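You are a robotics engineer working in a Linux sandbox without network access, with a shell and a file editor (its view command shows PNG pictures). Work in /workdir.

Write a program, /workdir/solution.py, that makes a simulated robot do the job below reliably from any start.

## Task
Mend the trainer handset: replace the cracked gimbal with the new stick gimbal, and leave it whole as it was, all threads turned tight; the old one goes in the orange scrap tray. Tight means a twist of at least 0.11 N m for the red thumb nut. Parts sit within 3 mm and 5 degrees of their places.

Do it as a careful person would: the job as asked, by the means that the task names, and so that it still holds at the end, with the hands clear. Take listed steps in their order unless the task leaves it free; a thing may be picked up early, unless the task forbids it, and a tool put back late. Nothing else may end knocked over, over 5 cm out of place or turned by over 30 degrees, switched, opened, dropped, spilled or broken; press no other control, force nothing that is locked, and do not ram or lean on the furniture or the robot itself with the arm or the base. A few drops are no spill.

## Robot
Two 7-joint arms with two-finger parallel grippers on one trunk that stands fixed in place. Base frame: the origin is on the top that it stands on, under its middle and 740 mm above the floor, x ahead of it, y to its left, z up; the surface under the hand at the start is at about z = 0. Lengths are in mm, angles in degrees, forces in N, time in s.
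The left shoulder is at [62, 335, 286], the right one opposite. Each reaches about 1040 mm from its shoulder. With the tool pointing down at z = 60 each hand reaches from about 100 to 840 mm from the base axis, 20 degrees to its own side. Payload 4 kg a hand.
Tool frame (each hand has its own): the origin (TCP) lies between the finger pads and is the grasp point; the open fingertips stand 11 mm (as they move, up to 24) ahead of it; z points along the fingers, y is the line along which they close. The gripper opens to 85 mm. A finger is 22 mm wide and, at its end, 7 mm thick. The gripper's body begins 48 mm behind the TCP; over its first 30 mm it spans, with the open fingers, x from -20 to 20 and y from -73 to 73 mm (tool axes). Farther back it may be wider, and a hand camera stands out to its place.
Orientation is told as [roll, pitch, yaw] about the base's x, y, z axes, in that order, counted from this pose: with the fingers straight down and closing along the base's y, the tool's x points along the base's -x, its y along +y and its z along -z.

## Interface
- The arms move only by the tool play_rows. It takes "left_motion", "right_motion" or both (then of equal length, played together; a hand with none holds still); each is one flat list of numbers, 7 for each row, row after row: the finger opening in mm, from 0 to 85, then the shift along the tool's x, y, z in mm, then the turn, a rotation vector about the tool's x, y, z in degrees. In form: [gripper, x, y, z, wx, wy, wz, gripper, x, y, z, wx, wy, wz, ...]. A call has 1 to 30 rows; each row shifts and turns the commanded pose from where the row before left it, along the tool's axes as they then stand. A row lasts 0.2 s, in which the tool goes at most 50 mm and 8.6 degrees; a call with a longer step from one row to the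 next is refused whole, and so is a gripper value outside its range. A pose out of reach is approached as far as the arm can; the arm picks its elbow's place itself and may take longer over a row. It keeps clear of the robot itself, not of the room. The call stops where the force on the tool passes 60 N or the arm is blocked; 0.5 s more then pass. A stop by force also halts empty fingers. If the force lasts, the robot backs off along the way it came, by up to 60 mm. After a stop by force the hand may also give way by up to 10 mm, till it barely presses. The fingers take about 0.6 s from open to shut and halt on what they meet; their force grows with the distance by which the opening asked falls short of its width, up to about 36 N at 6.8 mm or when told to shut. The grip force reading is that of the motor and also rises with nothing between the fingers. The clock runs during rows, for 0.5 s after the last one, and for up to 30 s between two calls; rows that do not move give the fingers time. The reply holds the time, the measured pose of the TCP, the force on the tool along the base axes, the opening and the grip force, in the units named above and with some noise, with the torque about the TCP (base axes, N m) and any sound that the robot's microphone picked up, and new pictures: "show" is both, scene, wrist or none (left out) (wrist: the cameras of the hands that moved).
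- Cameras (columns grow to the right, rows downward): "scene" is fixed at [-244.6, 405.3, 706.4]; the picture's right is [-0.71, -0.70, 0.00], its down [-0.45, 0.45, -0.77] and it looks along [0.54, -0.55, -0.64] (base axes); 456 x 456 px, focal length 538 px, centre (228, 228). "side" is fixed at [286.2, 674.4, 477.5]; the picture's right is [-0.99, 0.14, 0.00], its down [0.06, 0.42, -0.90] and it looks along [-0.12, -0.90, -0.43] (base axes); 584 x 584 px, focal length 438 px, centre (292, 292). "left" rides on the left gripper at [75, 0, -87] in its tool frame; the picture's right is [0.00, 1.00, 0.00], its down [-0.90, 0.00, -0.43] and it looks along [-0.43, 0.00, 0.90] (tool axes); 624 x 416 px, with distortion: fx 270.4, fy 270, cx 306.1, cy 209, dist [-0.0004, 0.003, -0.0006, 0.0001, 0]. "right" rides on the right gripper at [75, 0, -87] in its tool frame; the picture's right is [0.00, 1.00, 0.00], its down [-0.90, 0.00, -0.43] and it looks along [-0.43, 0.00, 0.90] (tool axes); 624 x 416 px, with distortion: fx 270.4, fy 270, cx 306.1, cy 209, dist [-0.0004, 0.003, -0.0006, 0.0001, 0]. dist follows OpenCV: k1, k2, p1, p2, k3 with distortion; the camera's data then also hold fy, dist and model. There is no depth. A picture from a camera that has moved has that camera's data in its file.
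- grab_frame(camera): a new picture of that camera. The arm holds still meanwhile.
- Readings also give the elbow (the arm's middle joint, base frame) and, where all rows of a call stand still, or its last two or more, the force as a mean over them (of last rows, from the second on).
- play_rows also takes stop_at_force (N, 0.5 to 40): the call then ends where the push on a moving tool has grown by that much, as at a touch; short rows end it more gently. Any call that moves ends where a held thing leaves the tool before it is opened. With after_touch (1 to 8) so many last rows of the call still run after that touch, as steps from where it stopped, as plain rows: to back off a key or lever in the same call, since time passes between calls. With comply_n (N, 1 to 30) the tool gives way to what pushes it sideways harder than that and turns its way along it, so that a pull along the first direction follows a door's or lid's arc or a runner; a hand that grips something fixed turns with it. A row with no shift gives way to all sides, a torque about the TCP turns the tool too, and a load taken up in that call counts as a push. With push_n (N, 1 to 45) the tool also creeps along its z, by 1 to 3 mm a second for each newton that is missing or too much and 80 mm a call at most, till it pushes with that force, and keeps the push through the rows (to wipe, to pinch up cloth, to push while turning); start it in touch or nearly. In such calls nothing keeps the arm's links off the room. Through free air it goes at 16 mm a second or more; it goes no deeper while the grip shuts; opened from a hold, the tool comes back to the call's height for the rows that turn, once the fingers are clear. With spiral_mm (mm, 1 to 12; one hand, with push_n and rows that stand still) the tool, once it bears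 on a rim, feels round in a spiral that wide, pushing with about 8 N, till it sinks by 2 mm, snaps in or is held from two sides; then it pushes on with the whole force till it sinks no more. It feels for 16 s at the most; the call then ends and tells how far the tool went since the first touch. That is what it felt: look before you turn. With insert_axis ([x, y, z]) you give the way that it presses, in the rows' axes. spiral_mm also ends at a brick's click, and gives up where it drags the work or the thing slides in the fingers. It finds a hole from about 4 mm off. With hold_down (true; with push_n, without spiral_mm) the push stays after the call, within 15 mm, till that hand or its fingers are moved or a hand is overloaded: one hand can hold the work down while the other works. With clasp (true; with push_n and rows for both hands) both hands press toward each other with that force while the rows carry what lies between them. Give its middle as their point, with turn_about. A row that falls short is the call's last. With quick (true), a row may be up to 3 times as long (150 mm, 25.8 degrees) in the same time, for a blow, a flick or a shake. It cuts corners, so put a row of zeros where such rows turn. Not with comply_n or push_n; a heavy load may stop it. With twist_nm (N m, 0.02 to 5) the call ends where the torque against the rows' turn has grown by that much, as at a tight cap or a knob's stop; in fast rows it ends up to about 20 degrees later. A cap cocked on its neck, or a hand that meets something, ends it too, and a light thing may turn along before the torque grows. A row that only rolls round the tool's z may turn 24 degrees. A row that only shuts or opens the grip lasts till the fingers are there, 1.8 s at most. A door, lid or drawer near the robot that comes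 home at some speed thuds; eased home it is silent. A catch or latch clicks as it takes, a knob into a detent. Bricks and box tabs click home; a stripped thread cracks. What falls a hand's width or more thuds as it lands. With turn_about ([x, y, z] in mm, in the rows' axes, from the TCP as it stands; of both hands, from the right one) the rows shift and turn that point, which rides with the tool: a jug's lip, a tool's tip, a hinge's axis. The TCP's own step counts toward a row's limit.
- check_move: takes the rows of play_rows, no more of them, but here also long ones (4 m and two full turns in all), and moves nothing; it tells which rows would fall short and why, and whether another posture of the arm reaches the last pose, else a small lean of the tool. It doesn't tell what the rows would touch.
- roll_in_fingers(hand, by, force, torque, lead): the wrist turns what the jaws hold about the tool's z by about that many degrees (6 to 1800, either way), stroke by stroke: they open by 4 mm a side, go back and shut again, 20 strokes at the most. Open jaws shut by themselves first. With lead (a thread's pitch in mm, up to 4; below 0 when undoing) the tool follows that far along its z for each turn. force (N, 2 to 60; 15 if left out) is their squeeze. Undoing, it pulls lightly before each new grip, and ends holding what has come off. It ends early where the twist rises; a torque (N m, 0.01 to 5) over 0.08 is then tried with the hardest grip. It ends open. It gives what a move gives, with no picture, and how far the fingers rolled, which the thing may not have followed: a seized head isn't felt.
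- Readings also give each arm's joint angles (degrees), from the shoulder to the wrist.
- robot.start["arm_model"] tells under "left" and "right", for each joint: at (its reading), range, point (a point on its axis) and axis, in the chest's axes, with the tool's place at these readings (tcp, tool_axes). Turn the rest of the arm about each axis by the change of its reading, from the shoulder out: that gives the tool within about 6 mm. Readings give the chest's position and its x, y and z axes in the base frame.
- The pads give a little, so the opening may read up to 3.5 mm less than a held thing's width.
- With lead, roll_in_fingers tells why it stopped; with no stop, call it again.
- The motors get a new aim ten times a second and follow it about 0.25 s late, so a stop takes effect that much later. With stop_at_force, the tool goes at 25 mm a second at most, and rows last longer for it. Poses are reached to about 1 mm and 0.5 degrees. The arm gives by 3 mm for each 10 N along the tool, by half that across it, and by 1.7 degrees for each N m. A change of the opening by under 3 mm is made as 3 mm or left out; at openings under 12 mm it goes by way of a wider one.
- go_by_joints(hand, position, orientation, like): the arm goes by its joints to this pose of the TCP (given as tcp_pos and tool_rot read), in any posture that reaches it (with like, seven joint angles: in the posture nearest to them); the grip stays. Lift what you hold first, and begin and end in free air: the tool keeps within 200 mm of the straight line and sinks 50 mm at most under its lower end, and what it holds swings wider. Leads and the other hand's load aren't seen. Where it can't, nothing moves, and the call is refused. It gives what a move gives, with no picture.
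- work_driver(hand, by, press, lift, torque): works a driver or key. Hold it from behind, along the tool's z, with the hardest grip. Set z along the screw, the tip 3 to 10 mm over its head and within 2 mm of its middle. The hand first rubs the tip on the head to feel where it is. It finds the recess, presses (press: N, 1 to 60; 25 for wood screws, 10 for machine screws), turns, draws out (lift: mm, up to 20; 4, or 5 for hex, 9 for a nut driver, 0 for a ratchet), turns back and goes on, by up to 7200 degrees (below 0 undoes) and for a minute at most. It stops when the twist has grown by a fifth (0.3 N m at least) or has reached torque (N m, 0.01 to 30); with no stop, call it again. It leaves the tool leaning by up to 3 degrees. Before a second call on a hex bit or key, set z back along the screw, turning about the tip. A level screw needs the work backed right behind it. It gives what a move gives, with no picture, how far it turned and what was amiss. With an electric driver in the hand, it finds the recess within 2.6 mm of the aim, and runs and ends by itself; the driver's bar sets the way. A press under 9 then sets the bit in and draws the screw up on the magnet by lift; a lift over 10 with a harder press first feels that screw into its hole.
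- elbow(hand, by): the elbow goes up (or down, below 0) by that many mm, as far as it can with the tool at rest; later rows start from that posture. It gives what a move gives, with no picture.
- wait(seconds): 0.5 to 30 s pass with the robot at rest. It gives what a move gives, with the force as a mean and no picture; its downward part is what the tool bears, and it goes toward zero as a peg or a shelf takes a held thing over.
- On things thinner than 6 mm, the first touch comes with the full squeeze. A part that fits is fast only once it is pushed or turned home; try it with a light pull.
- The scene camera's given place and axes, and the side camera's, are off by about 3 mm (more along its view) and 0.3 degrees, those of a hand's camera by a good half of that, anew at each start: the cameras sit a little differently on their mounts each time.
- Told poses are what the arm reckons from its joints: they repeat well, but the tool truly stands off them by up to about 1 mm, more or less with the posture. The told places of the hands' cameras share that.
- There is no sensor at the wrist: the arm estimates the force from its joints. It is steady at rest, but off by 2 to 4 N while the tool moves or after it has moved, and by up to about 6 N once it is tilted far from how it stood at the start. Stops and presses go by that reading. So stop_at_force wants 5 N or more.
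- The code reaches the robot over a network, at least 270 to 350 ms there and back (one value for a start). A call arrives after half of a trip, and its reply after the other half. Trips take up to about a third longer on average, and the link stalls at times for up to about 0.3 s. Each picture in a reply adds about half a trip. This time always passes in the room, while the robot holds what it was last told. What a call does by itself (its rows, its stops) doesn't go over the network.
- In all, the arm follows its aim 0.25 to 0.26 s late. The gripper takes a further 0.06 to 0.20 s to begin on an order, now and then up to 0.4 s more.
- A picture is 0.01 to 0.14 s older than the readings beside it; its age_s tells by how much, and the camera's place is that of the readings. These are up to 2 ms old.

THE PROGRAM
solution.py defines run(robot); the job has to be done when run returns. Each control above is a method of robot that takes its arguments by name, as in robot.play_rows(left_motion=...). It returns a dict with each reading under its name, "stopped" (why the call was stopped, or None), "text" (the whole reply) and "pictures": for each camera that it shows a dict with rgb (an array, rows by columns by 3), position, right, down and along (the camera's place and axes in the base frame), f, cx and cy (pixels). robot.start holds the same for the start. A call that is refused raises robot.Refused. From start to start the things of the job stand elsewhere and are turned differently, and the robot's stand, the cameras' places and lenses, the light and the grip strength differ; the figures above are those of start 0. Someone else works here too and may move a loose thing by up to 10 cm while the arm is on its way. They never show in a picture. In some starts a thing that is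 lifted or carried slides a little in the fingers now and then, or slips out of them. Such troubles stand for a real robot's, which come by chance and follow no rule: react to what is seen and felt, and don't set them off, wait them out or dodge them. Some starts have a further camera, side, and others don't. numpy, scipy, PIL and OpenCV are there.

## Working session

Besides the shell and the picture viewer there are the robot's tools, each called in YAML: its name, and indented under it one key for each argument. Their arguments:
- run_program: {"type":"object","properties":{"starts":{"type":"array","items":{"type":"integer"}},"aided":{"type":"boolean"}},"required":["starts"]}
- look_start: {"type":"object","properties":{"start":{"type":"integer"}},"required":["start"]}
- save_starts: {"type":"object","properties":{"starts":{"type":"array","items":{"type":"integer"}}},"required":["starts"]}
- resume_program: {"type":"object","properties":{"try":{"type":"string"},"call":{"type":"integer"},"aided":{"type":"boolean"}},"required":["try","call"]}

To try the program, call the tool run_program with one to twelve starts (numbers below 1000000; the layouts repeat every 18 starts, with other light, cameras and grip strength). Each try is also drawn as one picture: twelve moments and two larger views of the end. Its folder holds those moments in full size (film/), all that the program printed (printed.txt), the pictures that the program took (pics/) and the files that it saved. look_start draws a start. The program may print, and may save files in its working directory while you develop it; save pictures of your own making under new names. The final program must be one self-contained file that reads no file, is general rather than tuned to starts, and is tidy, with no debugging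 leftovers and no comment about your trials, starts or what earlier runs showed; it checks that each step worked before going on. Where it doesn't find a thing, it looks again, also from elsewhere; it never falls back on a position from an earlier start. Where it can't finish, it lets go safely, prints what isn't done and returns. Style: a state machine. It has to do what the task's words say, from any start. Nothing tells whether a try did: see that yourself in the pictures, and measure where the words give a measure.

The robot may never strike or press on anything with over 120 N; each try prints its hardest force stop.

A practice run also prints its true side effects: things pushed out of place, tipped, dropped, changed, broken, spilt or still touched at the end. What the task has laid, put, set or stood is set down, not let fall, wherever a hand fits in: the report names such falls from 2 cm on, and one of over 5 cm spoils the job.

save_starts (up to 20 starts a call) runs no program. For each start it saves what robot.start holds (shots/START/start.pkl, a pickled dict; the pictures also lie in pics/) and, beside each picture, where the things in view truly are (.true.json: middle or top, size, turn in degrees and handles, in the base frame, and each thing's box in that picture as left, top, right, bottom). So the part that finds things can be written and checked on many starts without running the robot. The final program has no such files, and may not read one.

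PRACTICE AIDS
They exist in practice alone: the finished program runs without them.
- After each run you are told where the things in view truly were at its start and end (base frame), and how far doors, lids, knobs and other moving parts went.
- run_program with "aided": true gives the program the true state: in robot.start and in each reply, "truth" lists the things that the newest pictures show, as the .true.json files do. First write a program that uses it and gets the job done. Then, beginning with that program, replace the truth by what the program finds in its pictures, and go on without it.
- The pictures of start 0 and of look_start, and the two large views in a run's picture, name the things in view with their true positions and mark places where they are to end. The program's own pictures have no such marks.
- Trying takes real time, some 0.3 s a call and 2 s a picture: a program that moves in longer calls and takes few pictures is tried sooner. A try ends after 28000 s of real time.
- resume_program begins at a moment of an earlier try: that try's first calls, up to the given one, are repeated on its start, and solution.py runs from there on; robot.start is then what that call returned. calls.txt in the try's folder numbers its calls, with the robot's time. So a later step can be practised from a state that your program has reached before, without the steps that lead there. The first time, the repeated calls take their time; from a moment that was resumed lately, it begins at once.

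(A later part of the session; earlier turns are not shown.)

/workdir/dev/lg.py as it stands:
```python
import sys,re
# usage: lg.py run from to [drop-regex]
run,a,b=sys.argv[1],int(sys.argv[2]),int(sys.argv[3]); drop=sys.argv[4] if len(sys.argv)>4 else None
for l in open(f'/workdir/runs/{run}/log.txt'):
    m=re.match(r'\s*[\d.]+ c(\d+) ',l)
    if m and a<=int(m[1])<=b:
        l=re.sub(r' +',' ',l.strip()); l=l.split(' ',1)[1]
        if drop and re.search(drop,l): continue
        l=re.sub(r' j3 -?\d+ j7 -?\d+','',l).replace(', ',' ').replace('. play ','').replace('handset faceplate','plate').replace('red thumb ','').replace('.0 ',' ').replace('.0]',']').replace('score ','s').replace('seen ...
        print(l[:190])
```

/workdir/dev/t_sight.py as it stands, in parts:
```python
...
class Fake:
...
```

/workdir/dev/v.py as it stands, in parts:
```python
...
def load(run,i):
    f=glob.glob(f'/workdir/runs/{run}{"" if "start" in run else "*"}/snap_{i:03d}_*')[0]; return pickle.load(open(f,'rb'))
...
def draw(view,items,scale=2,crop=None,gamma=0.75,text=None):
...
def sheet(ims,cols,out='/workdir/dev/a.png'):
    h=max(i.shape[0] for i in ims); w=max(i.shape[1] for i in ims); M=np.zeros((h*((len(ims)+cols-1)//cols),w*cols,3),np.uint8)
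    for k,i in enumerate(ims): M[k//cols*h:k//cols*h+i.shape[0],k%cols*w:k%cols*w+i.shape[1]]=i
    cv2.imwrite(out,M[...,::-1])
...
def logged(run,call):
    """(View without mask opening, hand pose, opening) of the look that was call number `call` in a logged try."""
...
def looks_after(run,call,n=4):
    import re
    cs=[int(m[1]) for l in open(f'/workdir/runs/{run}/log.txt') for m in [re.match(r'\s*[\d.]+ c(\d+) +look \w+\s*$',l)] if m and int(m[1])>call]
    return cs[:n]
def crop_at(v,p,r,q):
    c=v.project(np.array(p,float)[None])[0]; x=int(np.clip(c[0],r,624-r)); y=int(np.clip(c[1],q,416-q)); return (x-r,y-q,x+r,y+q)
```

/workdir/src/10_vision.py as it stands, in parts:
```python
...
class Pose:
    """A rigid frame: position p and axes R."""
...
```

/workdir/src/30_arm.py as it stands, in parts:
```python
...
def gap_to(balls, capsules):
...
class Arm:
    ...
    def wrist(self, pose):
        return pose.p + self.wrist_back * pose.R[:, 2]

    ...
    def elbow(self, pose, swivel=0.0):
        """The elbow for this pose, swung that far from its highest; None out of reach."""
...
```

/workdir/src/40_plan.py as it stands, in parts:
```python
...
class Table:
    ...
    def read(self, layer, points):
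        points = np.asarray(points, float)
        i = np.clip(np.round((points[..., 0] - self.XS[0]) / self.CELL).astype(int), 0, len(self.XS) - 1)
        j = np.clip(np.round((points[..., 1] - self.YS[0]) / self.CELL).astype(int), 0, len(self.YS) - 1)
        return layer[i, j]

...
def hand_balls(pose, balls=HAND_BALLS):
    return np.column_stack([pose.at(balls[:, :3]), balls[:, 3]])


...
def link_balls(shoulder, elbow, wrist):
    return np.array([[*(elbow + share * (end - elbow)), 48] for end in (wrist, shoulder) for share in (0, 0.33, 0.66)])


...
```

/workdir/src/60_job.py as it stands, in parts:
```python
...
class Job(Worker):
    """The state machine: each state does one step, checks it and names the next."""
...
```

View /workdir/runs/024_start3/film.png

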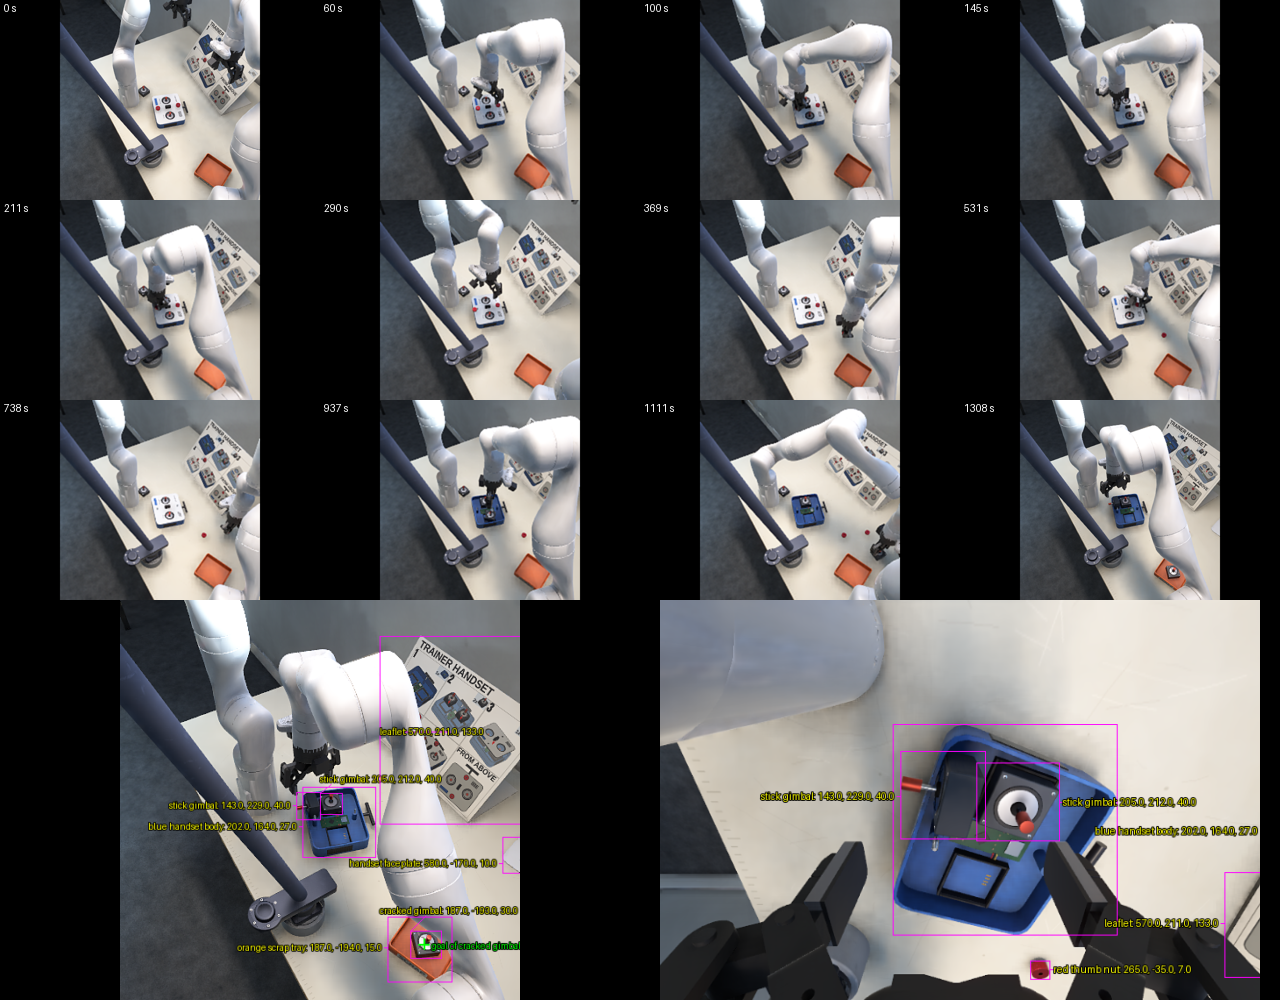

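```bash
cd /workdir && ls dev; ls runs/024_start3/film; python - <<'E'
exec(open('/workdir/dev/t_sight.py').read().split("if __name__")[0])
for run,hand,p,r in (('024_start3',1,[156.6,227.2,130],[0,0,-89.9]),('024_start3',1,[156.6,227.2,150],[0,0,-89.9]),('024_start3',1,[156,227.4,150.5],[0,0,162.2]),('023_start13',1,[62.2,171,47.4],[-3.3,19.2,122.5]),('023_start13',1,[51.1,169.5,150],[-3.3,19.2,122.5])):
    f=Fake(); f.start=pickle.load(open('/workdir/shots/%s/start.pkl'%run.split('start')[1],'rb')); j=Job(f); arm=j.arms[hand]
    pose=Pose(p,Rotation.from_euler('xyz',r,degrees=True).as_matrix()); hb=hand_balls(pose)
    print(run,p,[ (k,round(gap_to(hb[k:k+1],j.planner.obstacles[arm]))) for k in range(len(hb)) if gap_to(hb[k:k+1],j.planner.obstacles[arm])<70], round(gap_to(link_balls(arm.shoulder,arm.elbow(pose),arm.wrist(pose)),j.planner.obstacles[arm])), np.linalg.norm(arm.wrist(pose)-arm.shoulder).round(), j.arms[0].shoulder)
ims=[]
for c in looks_after('024_start15',698,8):
    v=logged('024_start15',c)[0]; ims.append(draw(v,[],1,crop_at(v,[172,-36,42],150,110),text=str(c)))
fs=sorted(glob.glob('/workdir/runs/024_start3/film/*'))
for f in fs[8:12]: ims.append(cv2.resize(cv2.imread(f)[...,::-1][:200,200:456],(300,220)))
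sheet(ims,4)
E
python dev/lg.py 024_start15 697 760 | grep -E "search|TRUE" | cut -c1-190
```

```text
a.png
b.png
build.py
c.png
chaos.py
d.png
d3.py
d4.py
dims.py
dims2.py
dist.py
drops.py
e1.py
e2.py
e3.py
e4.py
e5.py
e6.py
e7.py
e8.py
ed.py
ev.sh
lg.py
lib0.py
m0.png
m1.png
mont.py
q.py
q2.py
rect.py
shim.py
sn.py
start0.py
summ.py
t_fits.py
t_floor.py
t_plan.py
t_rescue.py
t_search.py
t_sight.py
t_wide.py
tables.py
tight.py
tumbled.py
v.py
x_ctl.py
x_survey.py
00_0s.png
01_60s.png
02_100s.png
03_145s.png
04_211s.png
05_290s.png
06_369s.png
07_531s.png
08_738s.png
09_937s.png
10_1111s.png
11_1308s.png
024_start3 [156.6, 227.2, 130] [(1, 55), (3, 38), (4, 51), (6, 27), (7, 62), (8, 12), (9, 46), (10, 48), (11, 45)] 117 586.0 [ 60.1 329.9 285.9]
024_start3 [156.6, 227.2, 150] [(1, 55), (3, 39), (4, 51), (6, 28), (7, 62), (8, 13), (9, 47), (10, 48), (11, 46)] 119 592.0 [ 60.1 329.9 285.9]
024_start3 [156, 227.4, 150.5] [(1, 61), (3, 48), (4, 51), (5, 32), (9, 46), (10, 48), (11, 45)] 119 592.0 [ 60.1 329.9 285.9]
023_start13 [62.2, 171, 47.4] [(3, 45), (4, 44), (5, 33), (9, 26), (10, 17), (11, 6)] 51 584.0 [ 59.97 330.02 285.8 ]
023_start13 [51.1, 169.5, 150] [(3, 47), (4, 49), (5, 41), (9, 33), (10, 22), (11, 11)] 51 602.0 [ 59.97 330.02 285.8 ]
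c704 TRUE stick gimbal [172 -36 42] y113 t97
c710 search DIAL within 110 <133.2 2.8 4.6 y0.1 t14.1> 0.27 <218.6 -67.8 22.9 y-136.8 t20.7> 0.21 <274.2 -68.1 17.5 y-172.4 t44.1> 0.14
c710 search TUMBLED_GIMBAL within 110 <206.3 -85.3 39 y32.4 t125.9> 0.47 <210.7 -83.8 44.6 y40.1 t150.3> 0.42 <261.8 -60.5 50.5 y34.3 t147.0> 0.41
c710 search TUMBLED_GIMBAL within 110 <216.1 -73 32.8 y91.1 t161.5> 0.46 <229.8 -75.2 37.8 y-78.3 t132.7> 0.46 <260.8 -67.5 39.4 y99.2 t172.5> 0.45
c719 search DIAL within 25 <215.6 -75.8 7.1 y81.9 t25.4> 0.23 <218.6 -70.4 14.5 y-110.6 t21.8> 0.19
c719 search TUMBLED_GIMBAL within 25 <220.8 -97.6 17.5 y21.9 t39.9> 0.21 <228.1 -94.5 42.4 y110.9 t173.1> 0.19 <224.2 -95.8 33.3 y-155.5 t72.4> 0.19
c719 search TUMBLED_GIMBAL within 25 <215.8 -77.1 30.3 y-141.8 t163.7> 0.40 <223.4 -73.9 31.1 y156.5 t151.4> 0.39 <213.9 -72 33.3 y18.4 t154.8> 0.38
c729 search DIAL within 25 <264.5 -39.7 16.7 y-171.2 t41.5> 0.18 <274.1 -60.6 19.2 y-168.7 t44.3> 0.17
c729 search TUMBLED_GIMBAL within 25 <250.6 -66.6 30.3 y21.9 t123.8> 0.40 <256.8 -57.1 34.2 y-135.3 t151.7> 0.37 <251 -63 33.2 y-16.8 t137.3> 0.34
c729 search TUMBLED_GIMBAL within 25 <259.6 -62.1 45.9 y-116.3 t161.9> 0.50 <259.6 -67.8 40 y-39.5 t172.3> 0.44 <260 -67.5 39.7 y87.6 t173.0> 0.39
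c738 search DIAL within 110 <391.7 -102.3 41.6 y-50.6 t10.8> 0.29 <415.4 -100.2 40.3 y0 t2.0> 0.27 <264.8 -33.3 13 y133.8 t28.8> 0.21
c738 search TUMBLED_GIMBAL within 110 <372 -84.2 27.6 y-168.3 t168.8> 0.34 <281.5 16 16 y-152.2 t93.6> 0.33 <380 -81 30.9 y54.8 t142.2> 0.31
c738 search TUMBLED_GIMBAL within 110 <379.9 -79.5 32.7 y49.2 t143.2> 0.32 <287.2 3.8 16.4 y-159.1 t95.3> 0.32 <368.5 -82.1 37.3 y-26.8 t150.8> 0.31
c746 search DIAL within 110 <179 3 38.3 y57.8 t42.2> 0.31 <137 9.7 6.8 y111.9 t17.2> 0.25 <170.8 28.3 61.3 y-82.5 t24.0> 0.17
c746 search TUMBLED_GIMBAL within 110 <222.9 53.2 33.4 y-147.8 t132.2> 0.28 <286.7 13.4 22.7 y-154 t106.8> 0.28 <281.1 13.4 36.5 y-163.6 t166.0> 0.27
c746 search TUMBLED_GIMBAL within 110 <221.5 33.9 68.8 y-49.9 t98.7> 0.35 <158 55.8 61.1 y-39.7 t88.5> 0.28 <182.1 63.9 38.4 y5.7 t92.0> 0.26
c754 search DIAL within 110 <185.7 14.5 44.3 y-151 t39.9> 0.30 <154.1 -60.7 5.2 y94.4 t36.7> 0.29 <149.5 6.9 5.7 y154.6 t44.8> 0.22
c754 search TUMBLED_GIMBAL within 110 <152.9 -26 37.1 y-108.4 t89.8> 0.39 <175.6 -32.2 37.4 y-103 t91.0> 0.33 <153.9 -28.6 29.9 y-65.3 t86.5> 0.25
c754 search TUMBLED_GIMBAL within 110 <131.1 -12.3 61.2 y59.2 t158.9> 0.28 <126 -10.1 60.1 y-3.1 t127.7> 0.26 <145.6 -17.4 50.9 y98.3 t144.1> 0.26
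```

View /workdir/dev/a.png

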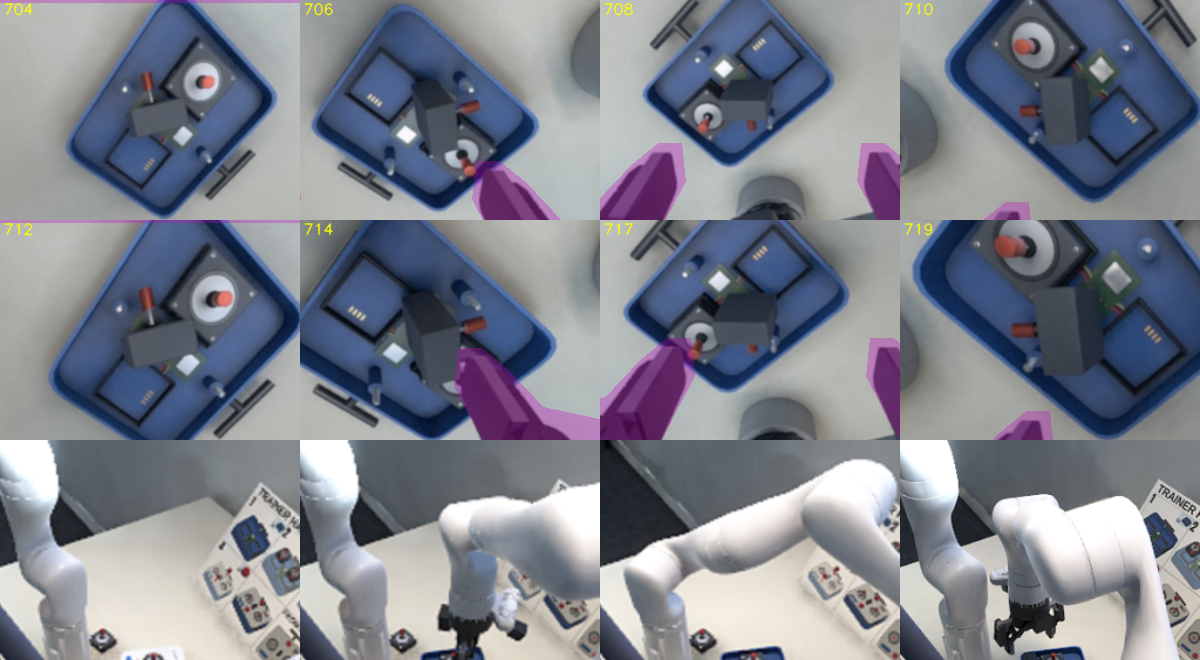

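```bash
cd /workdir && wc -l src/* && cat src/00_head* src/10_vision*
```

```text
   29 src/00_head.py
  432 src/10_vision.py
  258 src/20_parts.py
  227 src/30_arm.py
  298 src/40_plan.py
  358 src/50_worker.py
  393 src/60_job.py
 1995 total
"""Mend the trainer handset: swap its cracked gimbal for the new one.

The job is a state machine (class Job). Every part is found by fitting its
edges to the hand cameras' pictures, is looked at again just before it is
gripped, and is measured in the fingers before it is fitted.
"""

import collections
import contextlib
import enum
import functools
import itertools
import math

import cv2
import numpy as np
from scipy.ndimage import maximum_filter1d
from scipy.optimize import least_squares
from scipy.spatial.transform import Rotation


class Setback(Exception):
    """A step did not come off; it may be tried again."""


class NoWay(Setback):
    """The robot refused a move, and nothing has moved."""


# ---------------------------------------------------------------- geometry

TOOL_DOWN = np.diag([-1.0, 1.0, -1.0])
UP = np.array([0.0, 0.0, 1.0])


def wrap(angle, period=360.0):
    return (angle + period / 2) % period - period / 2


def rotation(vector):
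    """Matrix of a rotation vector given in degrees."""
    return Rotation.from_rotvec(vector, degrees=True).as_matrix()


def about_z(angle):
    return rotation([0.0, 0.0, angle])


def turn_of(matrix):
    return Rotation.from_matrix(matrix).as_rotvec(degrees=True)


def heading(vector):
    return math.degrees(math.atan2(vector[1], vector[0]))


def flat(vector):
    return math.hypot(vector[0], vector[1])


def tilted(tilts, spins=(0,), step=12.0):
    """Turns that tilt by these angles toward all sides, each after these spins about the vertical."""
    return [about_z(toward) @ rotation([0, tilt, 0]) @ about_z(spin) for tilt in tilts for spin in spins
            for toward in np.linspace(0, 360, round(360 / step * math.sin(math.radians(tilt))) or 1, endpoint=False)]


class Pose:
    """A rigid frame: position p and axes R."""

    def __init__(self, p, R):
        self.p, self.R = np.array(p, float), np.array(R, float)

    @staticmethod
    def level(x, y, z, yaw):
        return Pose([x, y, z], about_z(yaw))

    def __matmul__(self, other):
        return Pose(self.p + self.R @ other.p, self.R @ other.R)

    def inverse(self):
        return Pose(-self.R.T @ self.p, self.R.T)

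    def at(self, points):
        return np.asarray(points, float) @ self.R.T + self.p

    def shifted(self, shift):
        return Pose(self.p + shift, self.R)

    def at_height(self, z):
        return Pose([self.p[0], self.p[1], z], self.R)

    def turned(self, angle):
        """The same place, turned about the vertical."""
        return Pose(self.p, about_z(angle) @ self.R)

    def nudged(self, change):
        """Shifted and turned along its own axes."""
        return self @ Pose(change[:3], rotation(change[3:]))

    @property
    def yaw(self):
        return heading([self.R[0, 0] + self.R[1, 1], self.R[1, 0] - self.R[0, 1]])

    @property
    def tilt(self):
        return math.degrees(math.acos(np.clip(self.R[2, 2], -1, 1)))


HERE = Pose.level(0, 0, 0, 0)


# ---------------------------------------------------------------- pictures

RED, GREEN, BLUE, GREY, BRIGHTEST, REDNESS, NOT_RED = range(7)
OUT_OF_SIGHT = -9999

# Half of the gripper's own outline in a hand camera (tangents), by opening.
GRIPPER_OUTLINE = {
    0: [(0, .06), (.05, .06), (.11, .12), (.13, .26), (.32, .29), (1.2, .95), (0, .95), (0, .3), (0, .2)],
    48: [(.185, .085), (.245, .085), (.31, .14), (.39, .26), (.60, .30), (1.2, .80), (.19, .95), (.215, .45), (.165, .22)],
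    85: [(.335, .13), (.42, .13), (.52, .21), (.65, .35), (.89, .40), (1.2, .68), (.27, .95), (.44, .50), (.32, .27)],
}
PALM_OUTLINE = [(0, .60), (.25, .60), (.40, .75), (.40, .95), (0, .95)]


class View:
    """A picture with its camera, and which of its pixels show the room."""

    def __init__(self, picture, opening, mount=None):
        """The mount is how the camera truly sits, once that is known."""
        rgb = cv2.GaussianBlur(np.asarray(picture["rgb"], np.float32), (0, 0), 0.6)
        self.image = rgb
        axes = np.array([picture["right"], picture["down"], picture["along"]], float).T
        self.told = Pose(picture["position"], axes)
        self.camera = self.told if mount is None else self.told.nudged(mount)
        self.slack = 1.7 if mount is None else 1.1    # mm by which an edge may seem out of place
        self.doubt = 3.0 if mount is None else 0.0    # mm by which the camera may sit nearer or farther
        self.focal = np.array([picture["f"], picture.get("fy", picture["f"])], float)
        self.centre = np.array([picture["cx"], picture["cy"]], float)
        self.dist = np.array(picture.get("dist", np.zeros(5)), float)
        self.clear = np.zeros(rgb.shape[:2], np.uint8)
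        self.clear[3:-3, 3:-3] = 1
        self.hide_gripper(opening)

    def hide_gripper(self, opening):
        table = np.array(list(GRIPPER_OUTLINE.values()))
        finger = np.apply_along_axis(lambda v: np.interp(opening, list(GRIPPER_OUTLINE), v), 0, table)
        for outline in (finger, np.array(PALM_OUTLINE)):
            for side in (-1, 1):
                corners = outline * [side, 1] * self.focal + self.centre
                cv2.fillPoly(self.clear, [np.round(corners).astype(np.int32)], 0)

    def hide(self, body, *windows):
        """Leave out what lies behind a convex body, but for its windows; each is a set of points."""
        shown = np.ones_like(self.clear)
        for points in (body, *windows):
            pixels = self.project(points)
            pixels = np.round(pixels[pixels[:, 0] > OUT_OF_SIGHT]).astype(np.int32)
            if len(pixels):
                cv2.fillPoly(shown, [cv2.convexHull(pixels)], int(points is not body))
        self.clear &= cv2.erode(shown, np.ones((3, 3)))

    def covers(self, body, points):
        """Which points lie well inside the outline of a convex body."""
        corners = cv2.convexHull(self.project(body).astype(np.float32))[:, 0]
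        outward = across(np.roll(corners, -1, axis=0) - corners, corners - corners.mean(axis=0))
        return np.max(self.project(points) @ outward.T - np.sum(corners * outward, axis=1), axis=1) < -1.2

    def project(self, points, camera=None):
        camera = camera or self.camera
        local = (np.asarray(points, float) - camera.p) @ camera.R
        depth = np.maximum(local[..., 2], 1.0)
        x, y = local[..., 0] / depth, local[..., 1] / depth
        r2 = x * x + y * y
        k1, k2, p1, p2, k3 = self.dist
        gain = 1 + r2 * (k1 + r2 * (k2 + r2 * k3))
        u = x * gain + 2 * p1 * x * y + p2 * (r2 + 2 * x * x)
        v = y * gain + p1 * (r2 + 2 * y * y) + 2 * p2 * x * y
        pixels = np.stack([u, v], axis=-1) * self.focal + self.centre
        pixels[(local[..., 2] < 20) | (r2 > 4)] = OUT_OF_SIGHT
        return pixels

    def sample(self, pixels):
        """Colours at these pixels, and whether each is in clear view."""
        grid = np.asarray(pixels, np.float32).reshape(len(pixels), -1, 2)
        colours = cv2.remap(self.image, grid, None, cv2.INTER_LINEAR)
        seen = cv2.remap(self.clear, grid, None, cv2.INTER_NEAREST) > 0
        red, green, blue = np.moveaxis(colours, 2, 0)
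        colours = np.dstack([colours, (red + green + blue) / 3, np.maximum(red, blue),
                             np.maximum(100 + red - 1.1 * green, 0), np.maximum(20 + green - 0.3 * red, 0)])
        return colours.reshape(pixels.shape[:-1] + (-1,)), seen.reshape(pixels.shape[:-1])

    def from_above(self, xs, ys, z):
        """The picture as a map of the level z: rows follow x, columns y."""
        x, y = np.meshgrid(xs, ys, indexing="ij")
        return self.sample(self.project(np.stack([x, y, np.full(x.shape, z)], axis=-1)))


# ---------------------------------------------------------------- shapes

# Kinds of level edge: the faces that meet there, as shares of its outward direction and of the vertical.
MARK = (0, 1), (0, 0)
UNDERMARK = (0, -1), (0, 0)
FAR = (1, 0), (0, 1)      # a solid's top edge, which stands out on its far side
NEAR = (1, 0), (0, -1)    # its foot, which stands out on the near side


def circle(x, y, radius, count):
    angles = (np.arange(count) + 0.5) * 2 * np.pi / count
    outward = np.stack([np.cos(angles), np.sin(angles)], axis=1)
    return np.array([x, y]) + radius * outward, outward


def sides(corners, inset, count):
    """Points along a counter-clockwise polygon, away from its corners."""
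    points, outward = [], []
    corners = np.array(corners, float)
    for a, b in zip(corners, np.roll(corners, -1, axis=0)):
        length = np.linalg.norm(b - a)
        along = (b - a) / length
        points += [a + along * s for s in np.linspace(inset, length - inset, count)]
        outward += [[along[1], -along[0]]] * count
    return np.array(points), np.array(outward)


def box(x, y, half_x, half_y, inset, count):
    return sides([(x - half_x, y - half_y), (x + half_x, y - half_y),
                  (x + half_x, y + half_y), (x - half_x, y + half_y)], inset, count)


def at_level(points, z):
    return np.column_stack([points, np.full(len(points), z)])


def prism(corners, bottom, top):
    """An upright convex solid, given by its corners."""
    return np.vstack([at_level(corners, bottom), at_level(corners, top)])


def block(x, y, half_x, half_y, bottom, top):
    return prism([(x + i * half_x, y + j * half_y) for i in (-1, 1) for j in (-1, 1)], bottom, top)


def drum(x, y, radius, bottom, top):
    return prism(circle(x, y, radius, 12)[0], bottom, top)


def edge_rows(*columns):
    """Rows of point, outward direction, tangent, two face normals, colour channel and contrast sign."""
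    return np.hstack([np.broadcast_to(column, (len(columns[0]), np.shape(column)[-1])) for column in columns])


def edge(outline, z, channel, dark_inside=True, kind=MARK):
    """A level edge."""
    outward = at_level(outline[1], 0)
    faces = [out * outward + up * UP for out, up in kind]
    return edge_rows(at_level(outline[0], z), outward + faces[1], np.cross(UP, outward), *faces,
                     [channel, 1 if dark_inside else -1])


def flanks(radius, count, heights, channel, dark_inside=True):
    """The upright edges of a regular prism, of which two stand out at a time."""
    points, outward = circle(0, 0, radius, count)
    outward = at_level(outward, 0)
    faces = [outward @ about_z(side * 180 / count) for side in (-1, 1)]
    return np.vstack([edge_rows(at_level(points, z), outward, UP, *faces, [channel, 1 if dark_inside else -1])
                      for z in heights])


class Shape:
    """The edges by which a part is known, in the part's own frame."""

    def __init__(self, period, *edges, solids=(), guises=(np.eye(3),)):
        """The solids, the main one first, hide one another's edges; the guises are turns that a search may confuse."""
        rows = np.vstack(edges)
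        self.period, self.solids = period, solids
        self.points, self.outward, self.tangents = rows[:, :3], rows[:, 3:6], rows[:, 6:9]
        self.faces, self.channel, self.sign = rows[:, 9:15].reshape(-1, 2, 3), rows[:, 15].astype(int), rows[:, 16]
        self.marks = ~self.faces[:, 1].any(axis=1)
        self.radius = np.hypot(rows[:, 0], rows[:, 1]).max()
        self.middle = solids[0].mean(axis=0) if solids else self.points.mean(axis=0) * UP
        self.guises = [Pose(self.middle - turn @ self.middle, turn) for turn in guises]

    def yaws(self, near, within=180.0):
        """The turns about the vertical that a search has to try."""
        half = min(within, self.period / 2)
        return near + np.arange(-half, half + 1, 4.0 if self.radius > 40 else 10.0)

    def shown(self, view, pose):
        """Which edge points stand out: one of their faces is toward the camera, and the other is not."""
        sight = pose.inverse().at(view.camera.p) - self.points
        facing = np.sum(self.faces * sight[:, None], axis=2) / np.linalg.norm(sight, axis=1, keepdims=True)
        shown = (facing.min(axis=1) < 0.02) & (facing.max(axis=1) > 0.12)
        for solid in self.solids:
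            shown &= self.marks | ~view.covers(pose.at(solid), pose.at(self.points))
        return shown


Match = collections.namedtuple("Match", "view points pixels normals found shown")
Fit = collections.namedtuple("Fit", "pose score seen")


def across(tangents, outward):
    """Unit normals to tangents in a plane, on their outward side."""
    normals = np.stack([tangents[:, 1], -tangents[:, 0]], axis=1)
    normals /= np.linalg.norm(normals, axis=1, keepdims=True) + 1e-9
    return normals * np.sign(np.sum(normals * outward[:, :2], axis=1))[:, None]


def match_edges(view, shape, pose, reach):
    """Look for each visible edge point within reach pixels across the edge."""
    pixels, along, out = view.project(pose.at([shape.points, shape.points + shape.tangents, shape.points + shape.outward]))
    normals = across(along - pixels, out - pixels)
    steps = np.arange(-reach - 1.5, reach + 1.6, 0.5)
    colours, seen = view.sample(pixels[:, None] + steps[None, :, None] * normals[:, None])
    index = np.arange(len(pixels))
    values = colours[index, :, shape.channel]
    slope = (values[:, 4:] - values[:, :-4]) * shape.sign[:, None]
    slope *= seen[:, 4:] & seen[:, :-4]
    contrast = slope / (values[:, 4:] + values[:, :-4] + 30)
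    inner, offsets = slope[:, 1:-1], steps[3:-3]
    peak = (inner >= slope[:, :-2]) & (inner > slope[:, 2:]) & (inner > 4) & (contrast[:, 1:-1] > 0.035)
    merit = peak * np.sqrt(np.abs(contrast[:, 1:-1])) * np.exp(-0.5 * (offsets / reach) ** 2)
    best = merit.argmax(axis=1)
    a, b, c = (slope[index, best + k] for k in range(3))
    offset = offsets[best] + 0.25 * (a - c) / np.minimum(a - 2 * b + c, -1e-6)
    middle, shown = len(steps) // 2, shape.shown(view, pose)
    visible = seen[:, middle - 3:middle + 4].all(axis=1) & shown
    found = merit[index, best] > 0
    pixels = pixels + (offset * found)[:, None] * normals
    return Match(view, shape.points[visible], pixels[visible], normals[visible], found[visible], shown.sum())


def edge_errors(match, pose, camera=None):
    if not match.found.any():
        return np.zeros(0)
    gaps = match.view.project(pose.at(match.points), camera) - match.pixels
    return np.sum(gaps * match.normals, axis=1)[match.found]


def solve(errors, start, spread, scale):
    """Robust least squares, each unknown held to zero by its spread."""
    x = np.array(start, float)
    free = np.flatnonzero(spread)
    for _ in range(3):
        now = errors(x)
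        slopes = np.array([(errors(x + 0.01 * np.eye(len(x))[i]) - now) / 0.01 for i in free])
        weighted = slopes / (1 + (now / scale) ** 2) ** 2
        prior = 1 / np.asarray(spread, float)[free] ** 2
        x[free] -= np.linalg.solve(weighted @ slopes.T + np.diag(prior), weighted @ now + prior * x[free])
    return x


ON_TABLE = (6, 6, 0, 0, 0, 6)
IN_SPACE = (5, 5, 5, 8, 8, 8)
IN_HAND = (5, 5, 5, 8, 8, 0)


def fit(views, shape, guess, spread=ON_TABLE, reaches=(7, 4, 2.5, 2)):
    """The pose near the guess at which the shape's edges lie on the pictures' edges.

    The score is the share of the edges in view that are found; seen is the share that is in view.
    """
    def seeming(x):
        return guess.nudged(x[:6]).shifted(x[6] * views[0].camera.R[:, 2])

    change, spread = np.zeros(7), np.array([*spread[:5], spread[5] * (shape.period > 0), views[0].doubt])
    for reach in reaches:
        matches = [match_edges(view, shape, seeming(change), reach) for view in views]
        change = solve(lambda x: np.concatenate([edge_errors(m, seeming(x)) for m in matches]),
                       change, spread, reach / 2)
    pose, hits, visible, shown = seeming(change), 0, 0, 0
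    for view in views:
        scale = view.focal[0] / np.linalg.norm(view.camera.p - pose.p)
        tolerance = np.clip(view.slack * scale, 1.0, 1.45 * view.slack)
        match = match_edges(view, shape, pose, 2 if tolerance < 1.7 else 3)
        hits += np.sum(np.abs(edge_errors(match, pose)) < tolerance)
        visible, shown = visible + len(match.points), shown + match.shown
    return Fit(guess.nudged(change[:6]), hits / max(visible, 20), visible / max(shown, 1))


def edge_strengths(view, xs, ys, z, channel, bins):
    """For each edge direction, how well each cell of the level z shows such an edge."""
    colours, seen = view.from_above(xs, ys, z)
    values = np.ascontiguousarray(colours[..., channel])
    scale = cv2.erode(seen.astype(np.uint8), np.ones((3, 3))) / (cv2.blur(values, (3, 3)) + 20)
    along_x, along_y = (cv2.Sobel(values, -1, *order) * scale / 8 for order in ((0, 1), (1, 0)))
    size = np.hypot(along_x, along_y) + 1e-6
    strengths = []
    for angle in np.arange(bins) * 2 * np.pi / bins:
        agreement = (along_x * math.cos(angle) + along_y * math.sin(angle)) / size
        strength = np.maximum(agreement, 0) ** 8 * size ** 2 / (size ** 2 + 0.02 ** 2)
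        strengths.append(cv2.GaussianBlur(strength.astype(np.float32), (0, 0), 0.8))
    return np.array(strengths)


def template(shape, attitude, cell, bins):
    """Cell, level, channel and direction of edge points that may stand out from above."""
    tangents, upward = shape.tangents @ attitude.R.T, shape.faces @ attitude.R[2]
    brighter = across(tangents, shape.outward @ attitude.R.T) * shape.sign[:, None]
    directions = np.round(np.arctan2(brighter[:, 1], brighter[:, 0]) * bins / (2 * np.pi)) % bins
    rows = np.column_stack([np.round(attitude.at(shape.points) / cell), shape.channel, directions]).astype(int)
    outlines = (upward.min(axis=1) < 0.25) & (upward.max(axis=1) > -0.25)
    rows = rows[np.where(shape.marks, upward[:, 0] > 0.5, outlines) & (np.abs(tangents[:, 2]) < 0.7)]
    return rows[np.unique(np.linspace(0, len(rows) - 1, 90).astype(int))]


def search(views, shape, centre, within, attitudes, spread=ON_TABLE, free=None, count=5, cell=2.5, bins=16):
    """Fits of a shape near a centre, best first.

    The attitudes are the heights and turns to try; free tells at which points there is room for its middle.
    """
    attitudes = [attitude.shifted(-attitude.at(shape.middle) * [1, 1, 0]) for attitude in attitudes]
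    templates = [template(shape, attitude, cell, bins) for attitude in attitudes]
    pad, size = max(np.abs(rows[:, :2]).max() for rows in templates), int(2 * within / cell)
    xs, ys = (middle - within + cell * np.arange(-pad, size + pad) for middle in centre[:2])
    places = np.stack(np.meshgrid(xs[pad:-pad], ys[pad:-pad], indexing="ij"), axis=-1)

    @functools.lru_cache(None)
    def layer(level, channel):
        return sum(edge_strengths(view, xs, ys, level * cell, channel, bins) for view in views)

    @functools.lru_cache(None)
    def room(level):
        return free(at_level(places.reshape(-1, 2), level * cell)).reshape(size, size) if free else 1

    best, best_index = np.zeros((size, size), np.float32), np.zeros((size, size), int)
    for index, rows in enumerate(templates):
        total = np.zeros_like(best)
        for i, j, level, channel, direction in (rows + [pad, pad, 0, 0, 0]).tolist():
            total += layer(level, channel)[direction, i:i + size, j:j + size]
        total *= room(round(attitudes[index].at(shape.middle)[2] / cell)) / (len(rows) + 10)
        best_index[total > best] = index
        best = np.maximum(best, total)
    fits = []
    for _ in range(count):
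        i, j = np.unravel_index(best.argmax(), best.shape)
        guess = attitudes[best_index[i, j]].shifted([*places[i, j], 0])
        reach = np.clip(round(0.25 * shape.radius * views[0].focal[0] / np.linalg.norm(views[0].camera.p - guess.p)), 4, 9)
        rough = [fit(views, shape, guess @ guise, spread, (reach, 4)) for guise in shape.guises]
        for start in sorted(rough, key=lambda f: -f.score)[:6]:
            found = fit(views, shape, start.pose, spread, (3, 2, 2))
            if not free or free(found.pose.at([shape.middle]))[0]:
                fits.append(found._replace(score=found.score * min(1.0, found.seen / 0.4)))
        cv2.circle(best, (int(j), int(i)), int(max(15, min(30, shape.radius)) / cell), 0, -1)
    return sorted(fits, key=lambda f: -f.score)


def calibrate(views, shape, guess):
    """How a hand camera truly sits on its mount, from views of one part from all round."""
    x = np.zeros(12)
    for reach in (6, 3, 2, 2):
        for view in views:
            view.camera = view.told.nudged(x[6:])
        matches = [match_edges(view, shape, guess.nudged(x[:6]), reach) for view in views]
        x = solve(lambda v: np.concatenate([edge_errors(m, guess.nudged(v[:6]), m.view.told.nudged(v[6:]))
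                                            for m in matches]),
                  x, ON_TABLE + (3, 3, 5, 0.3, 0.3, 0.3), reach / 2)
    for view in views:
        view.camera = view.told.nudged(x[6:])
    return x[6:], guess.nudged(x[:6])
```

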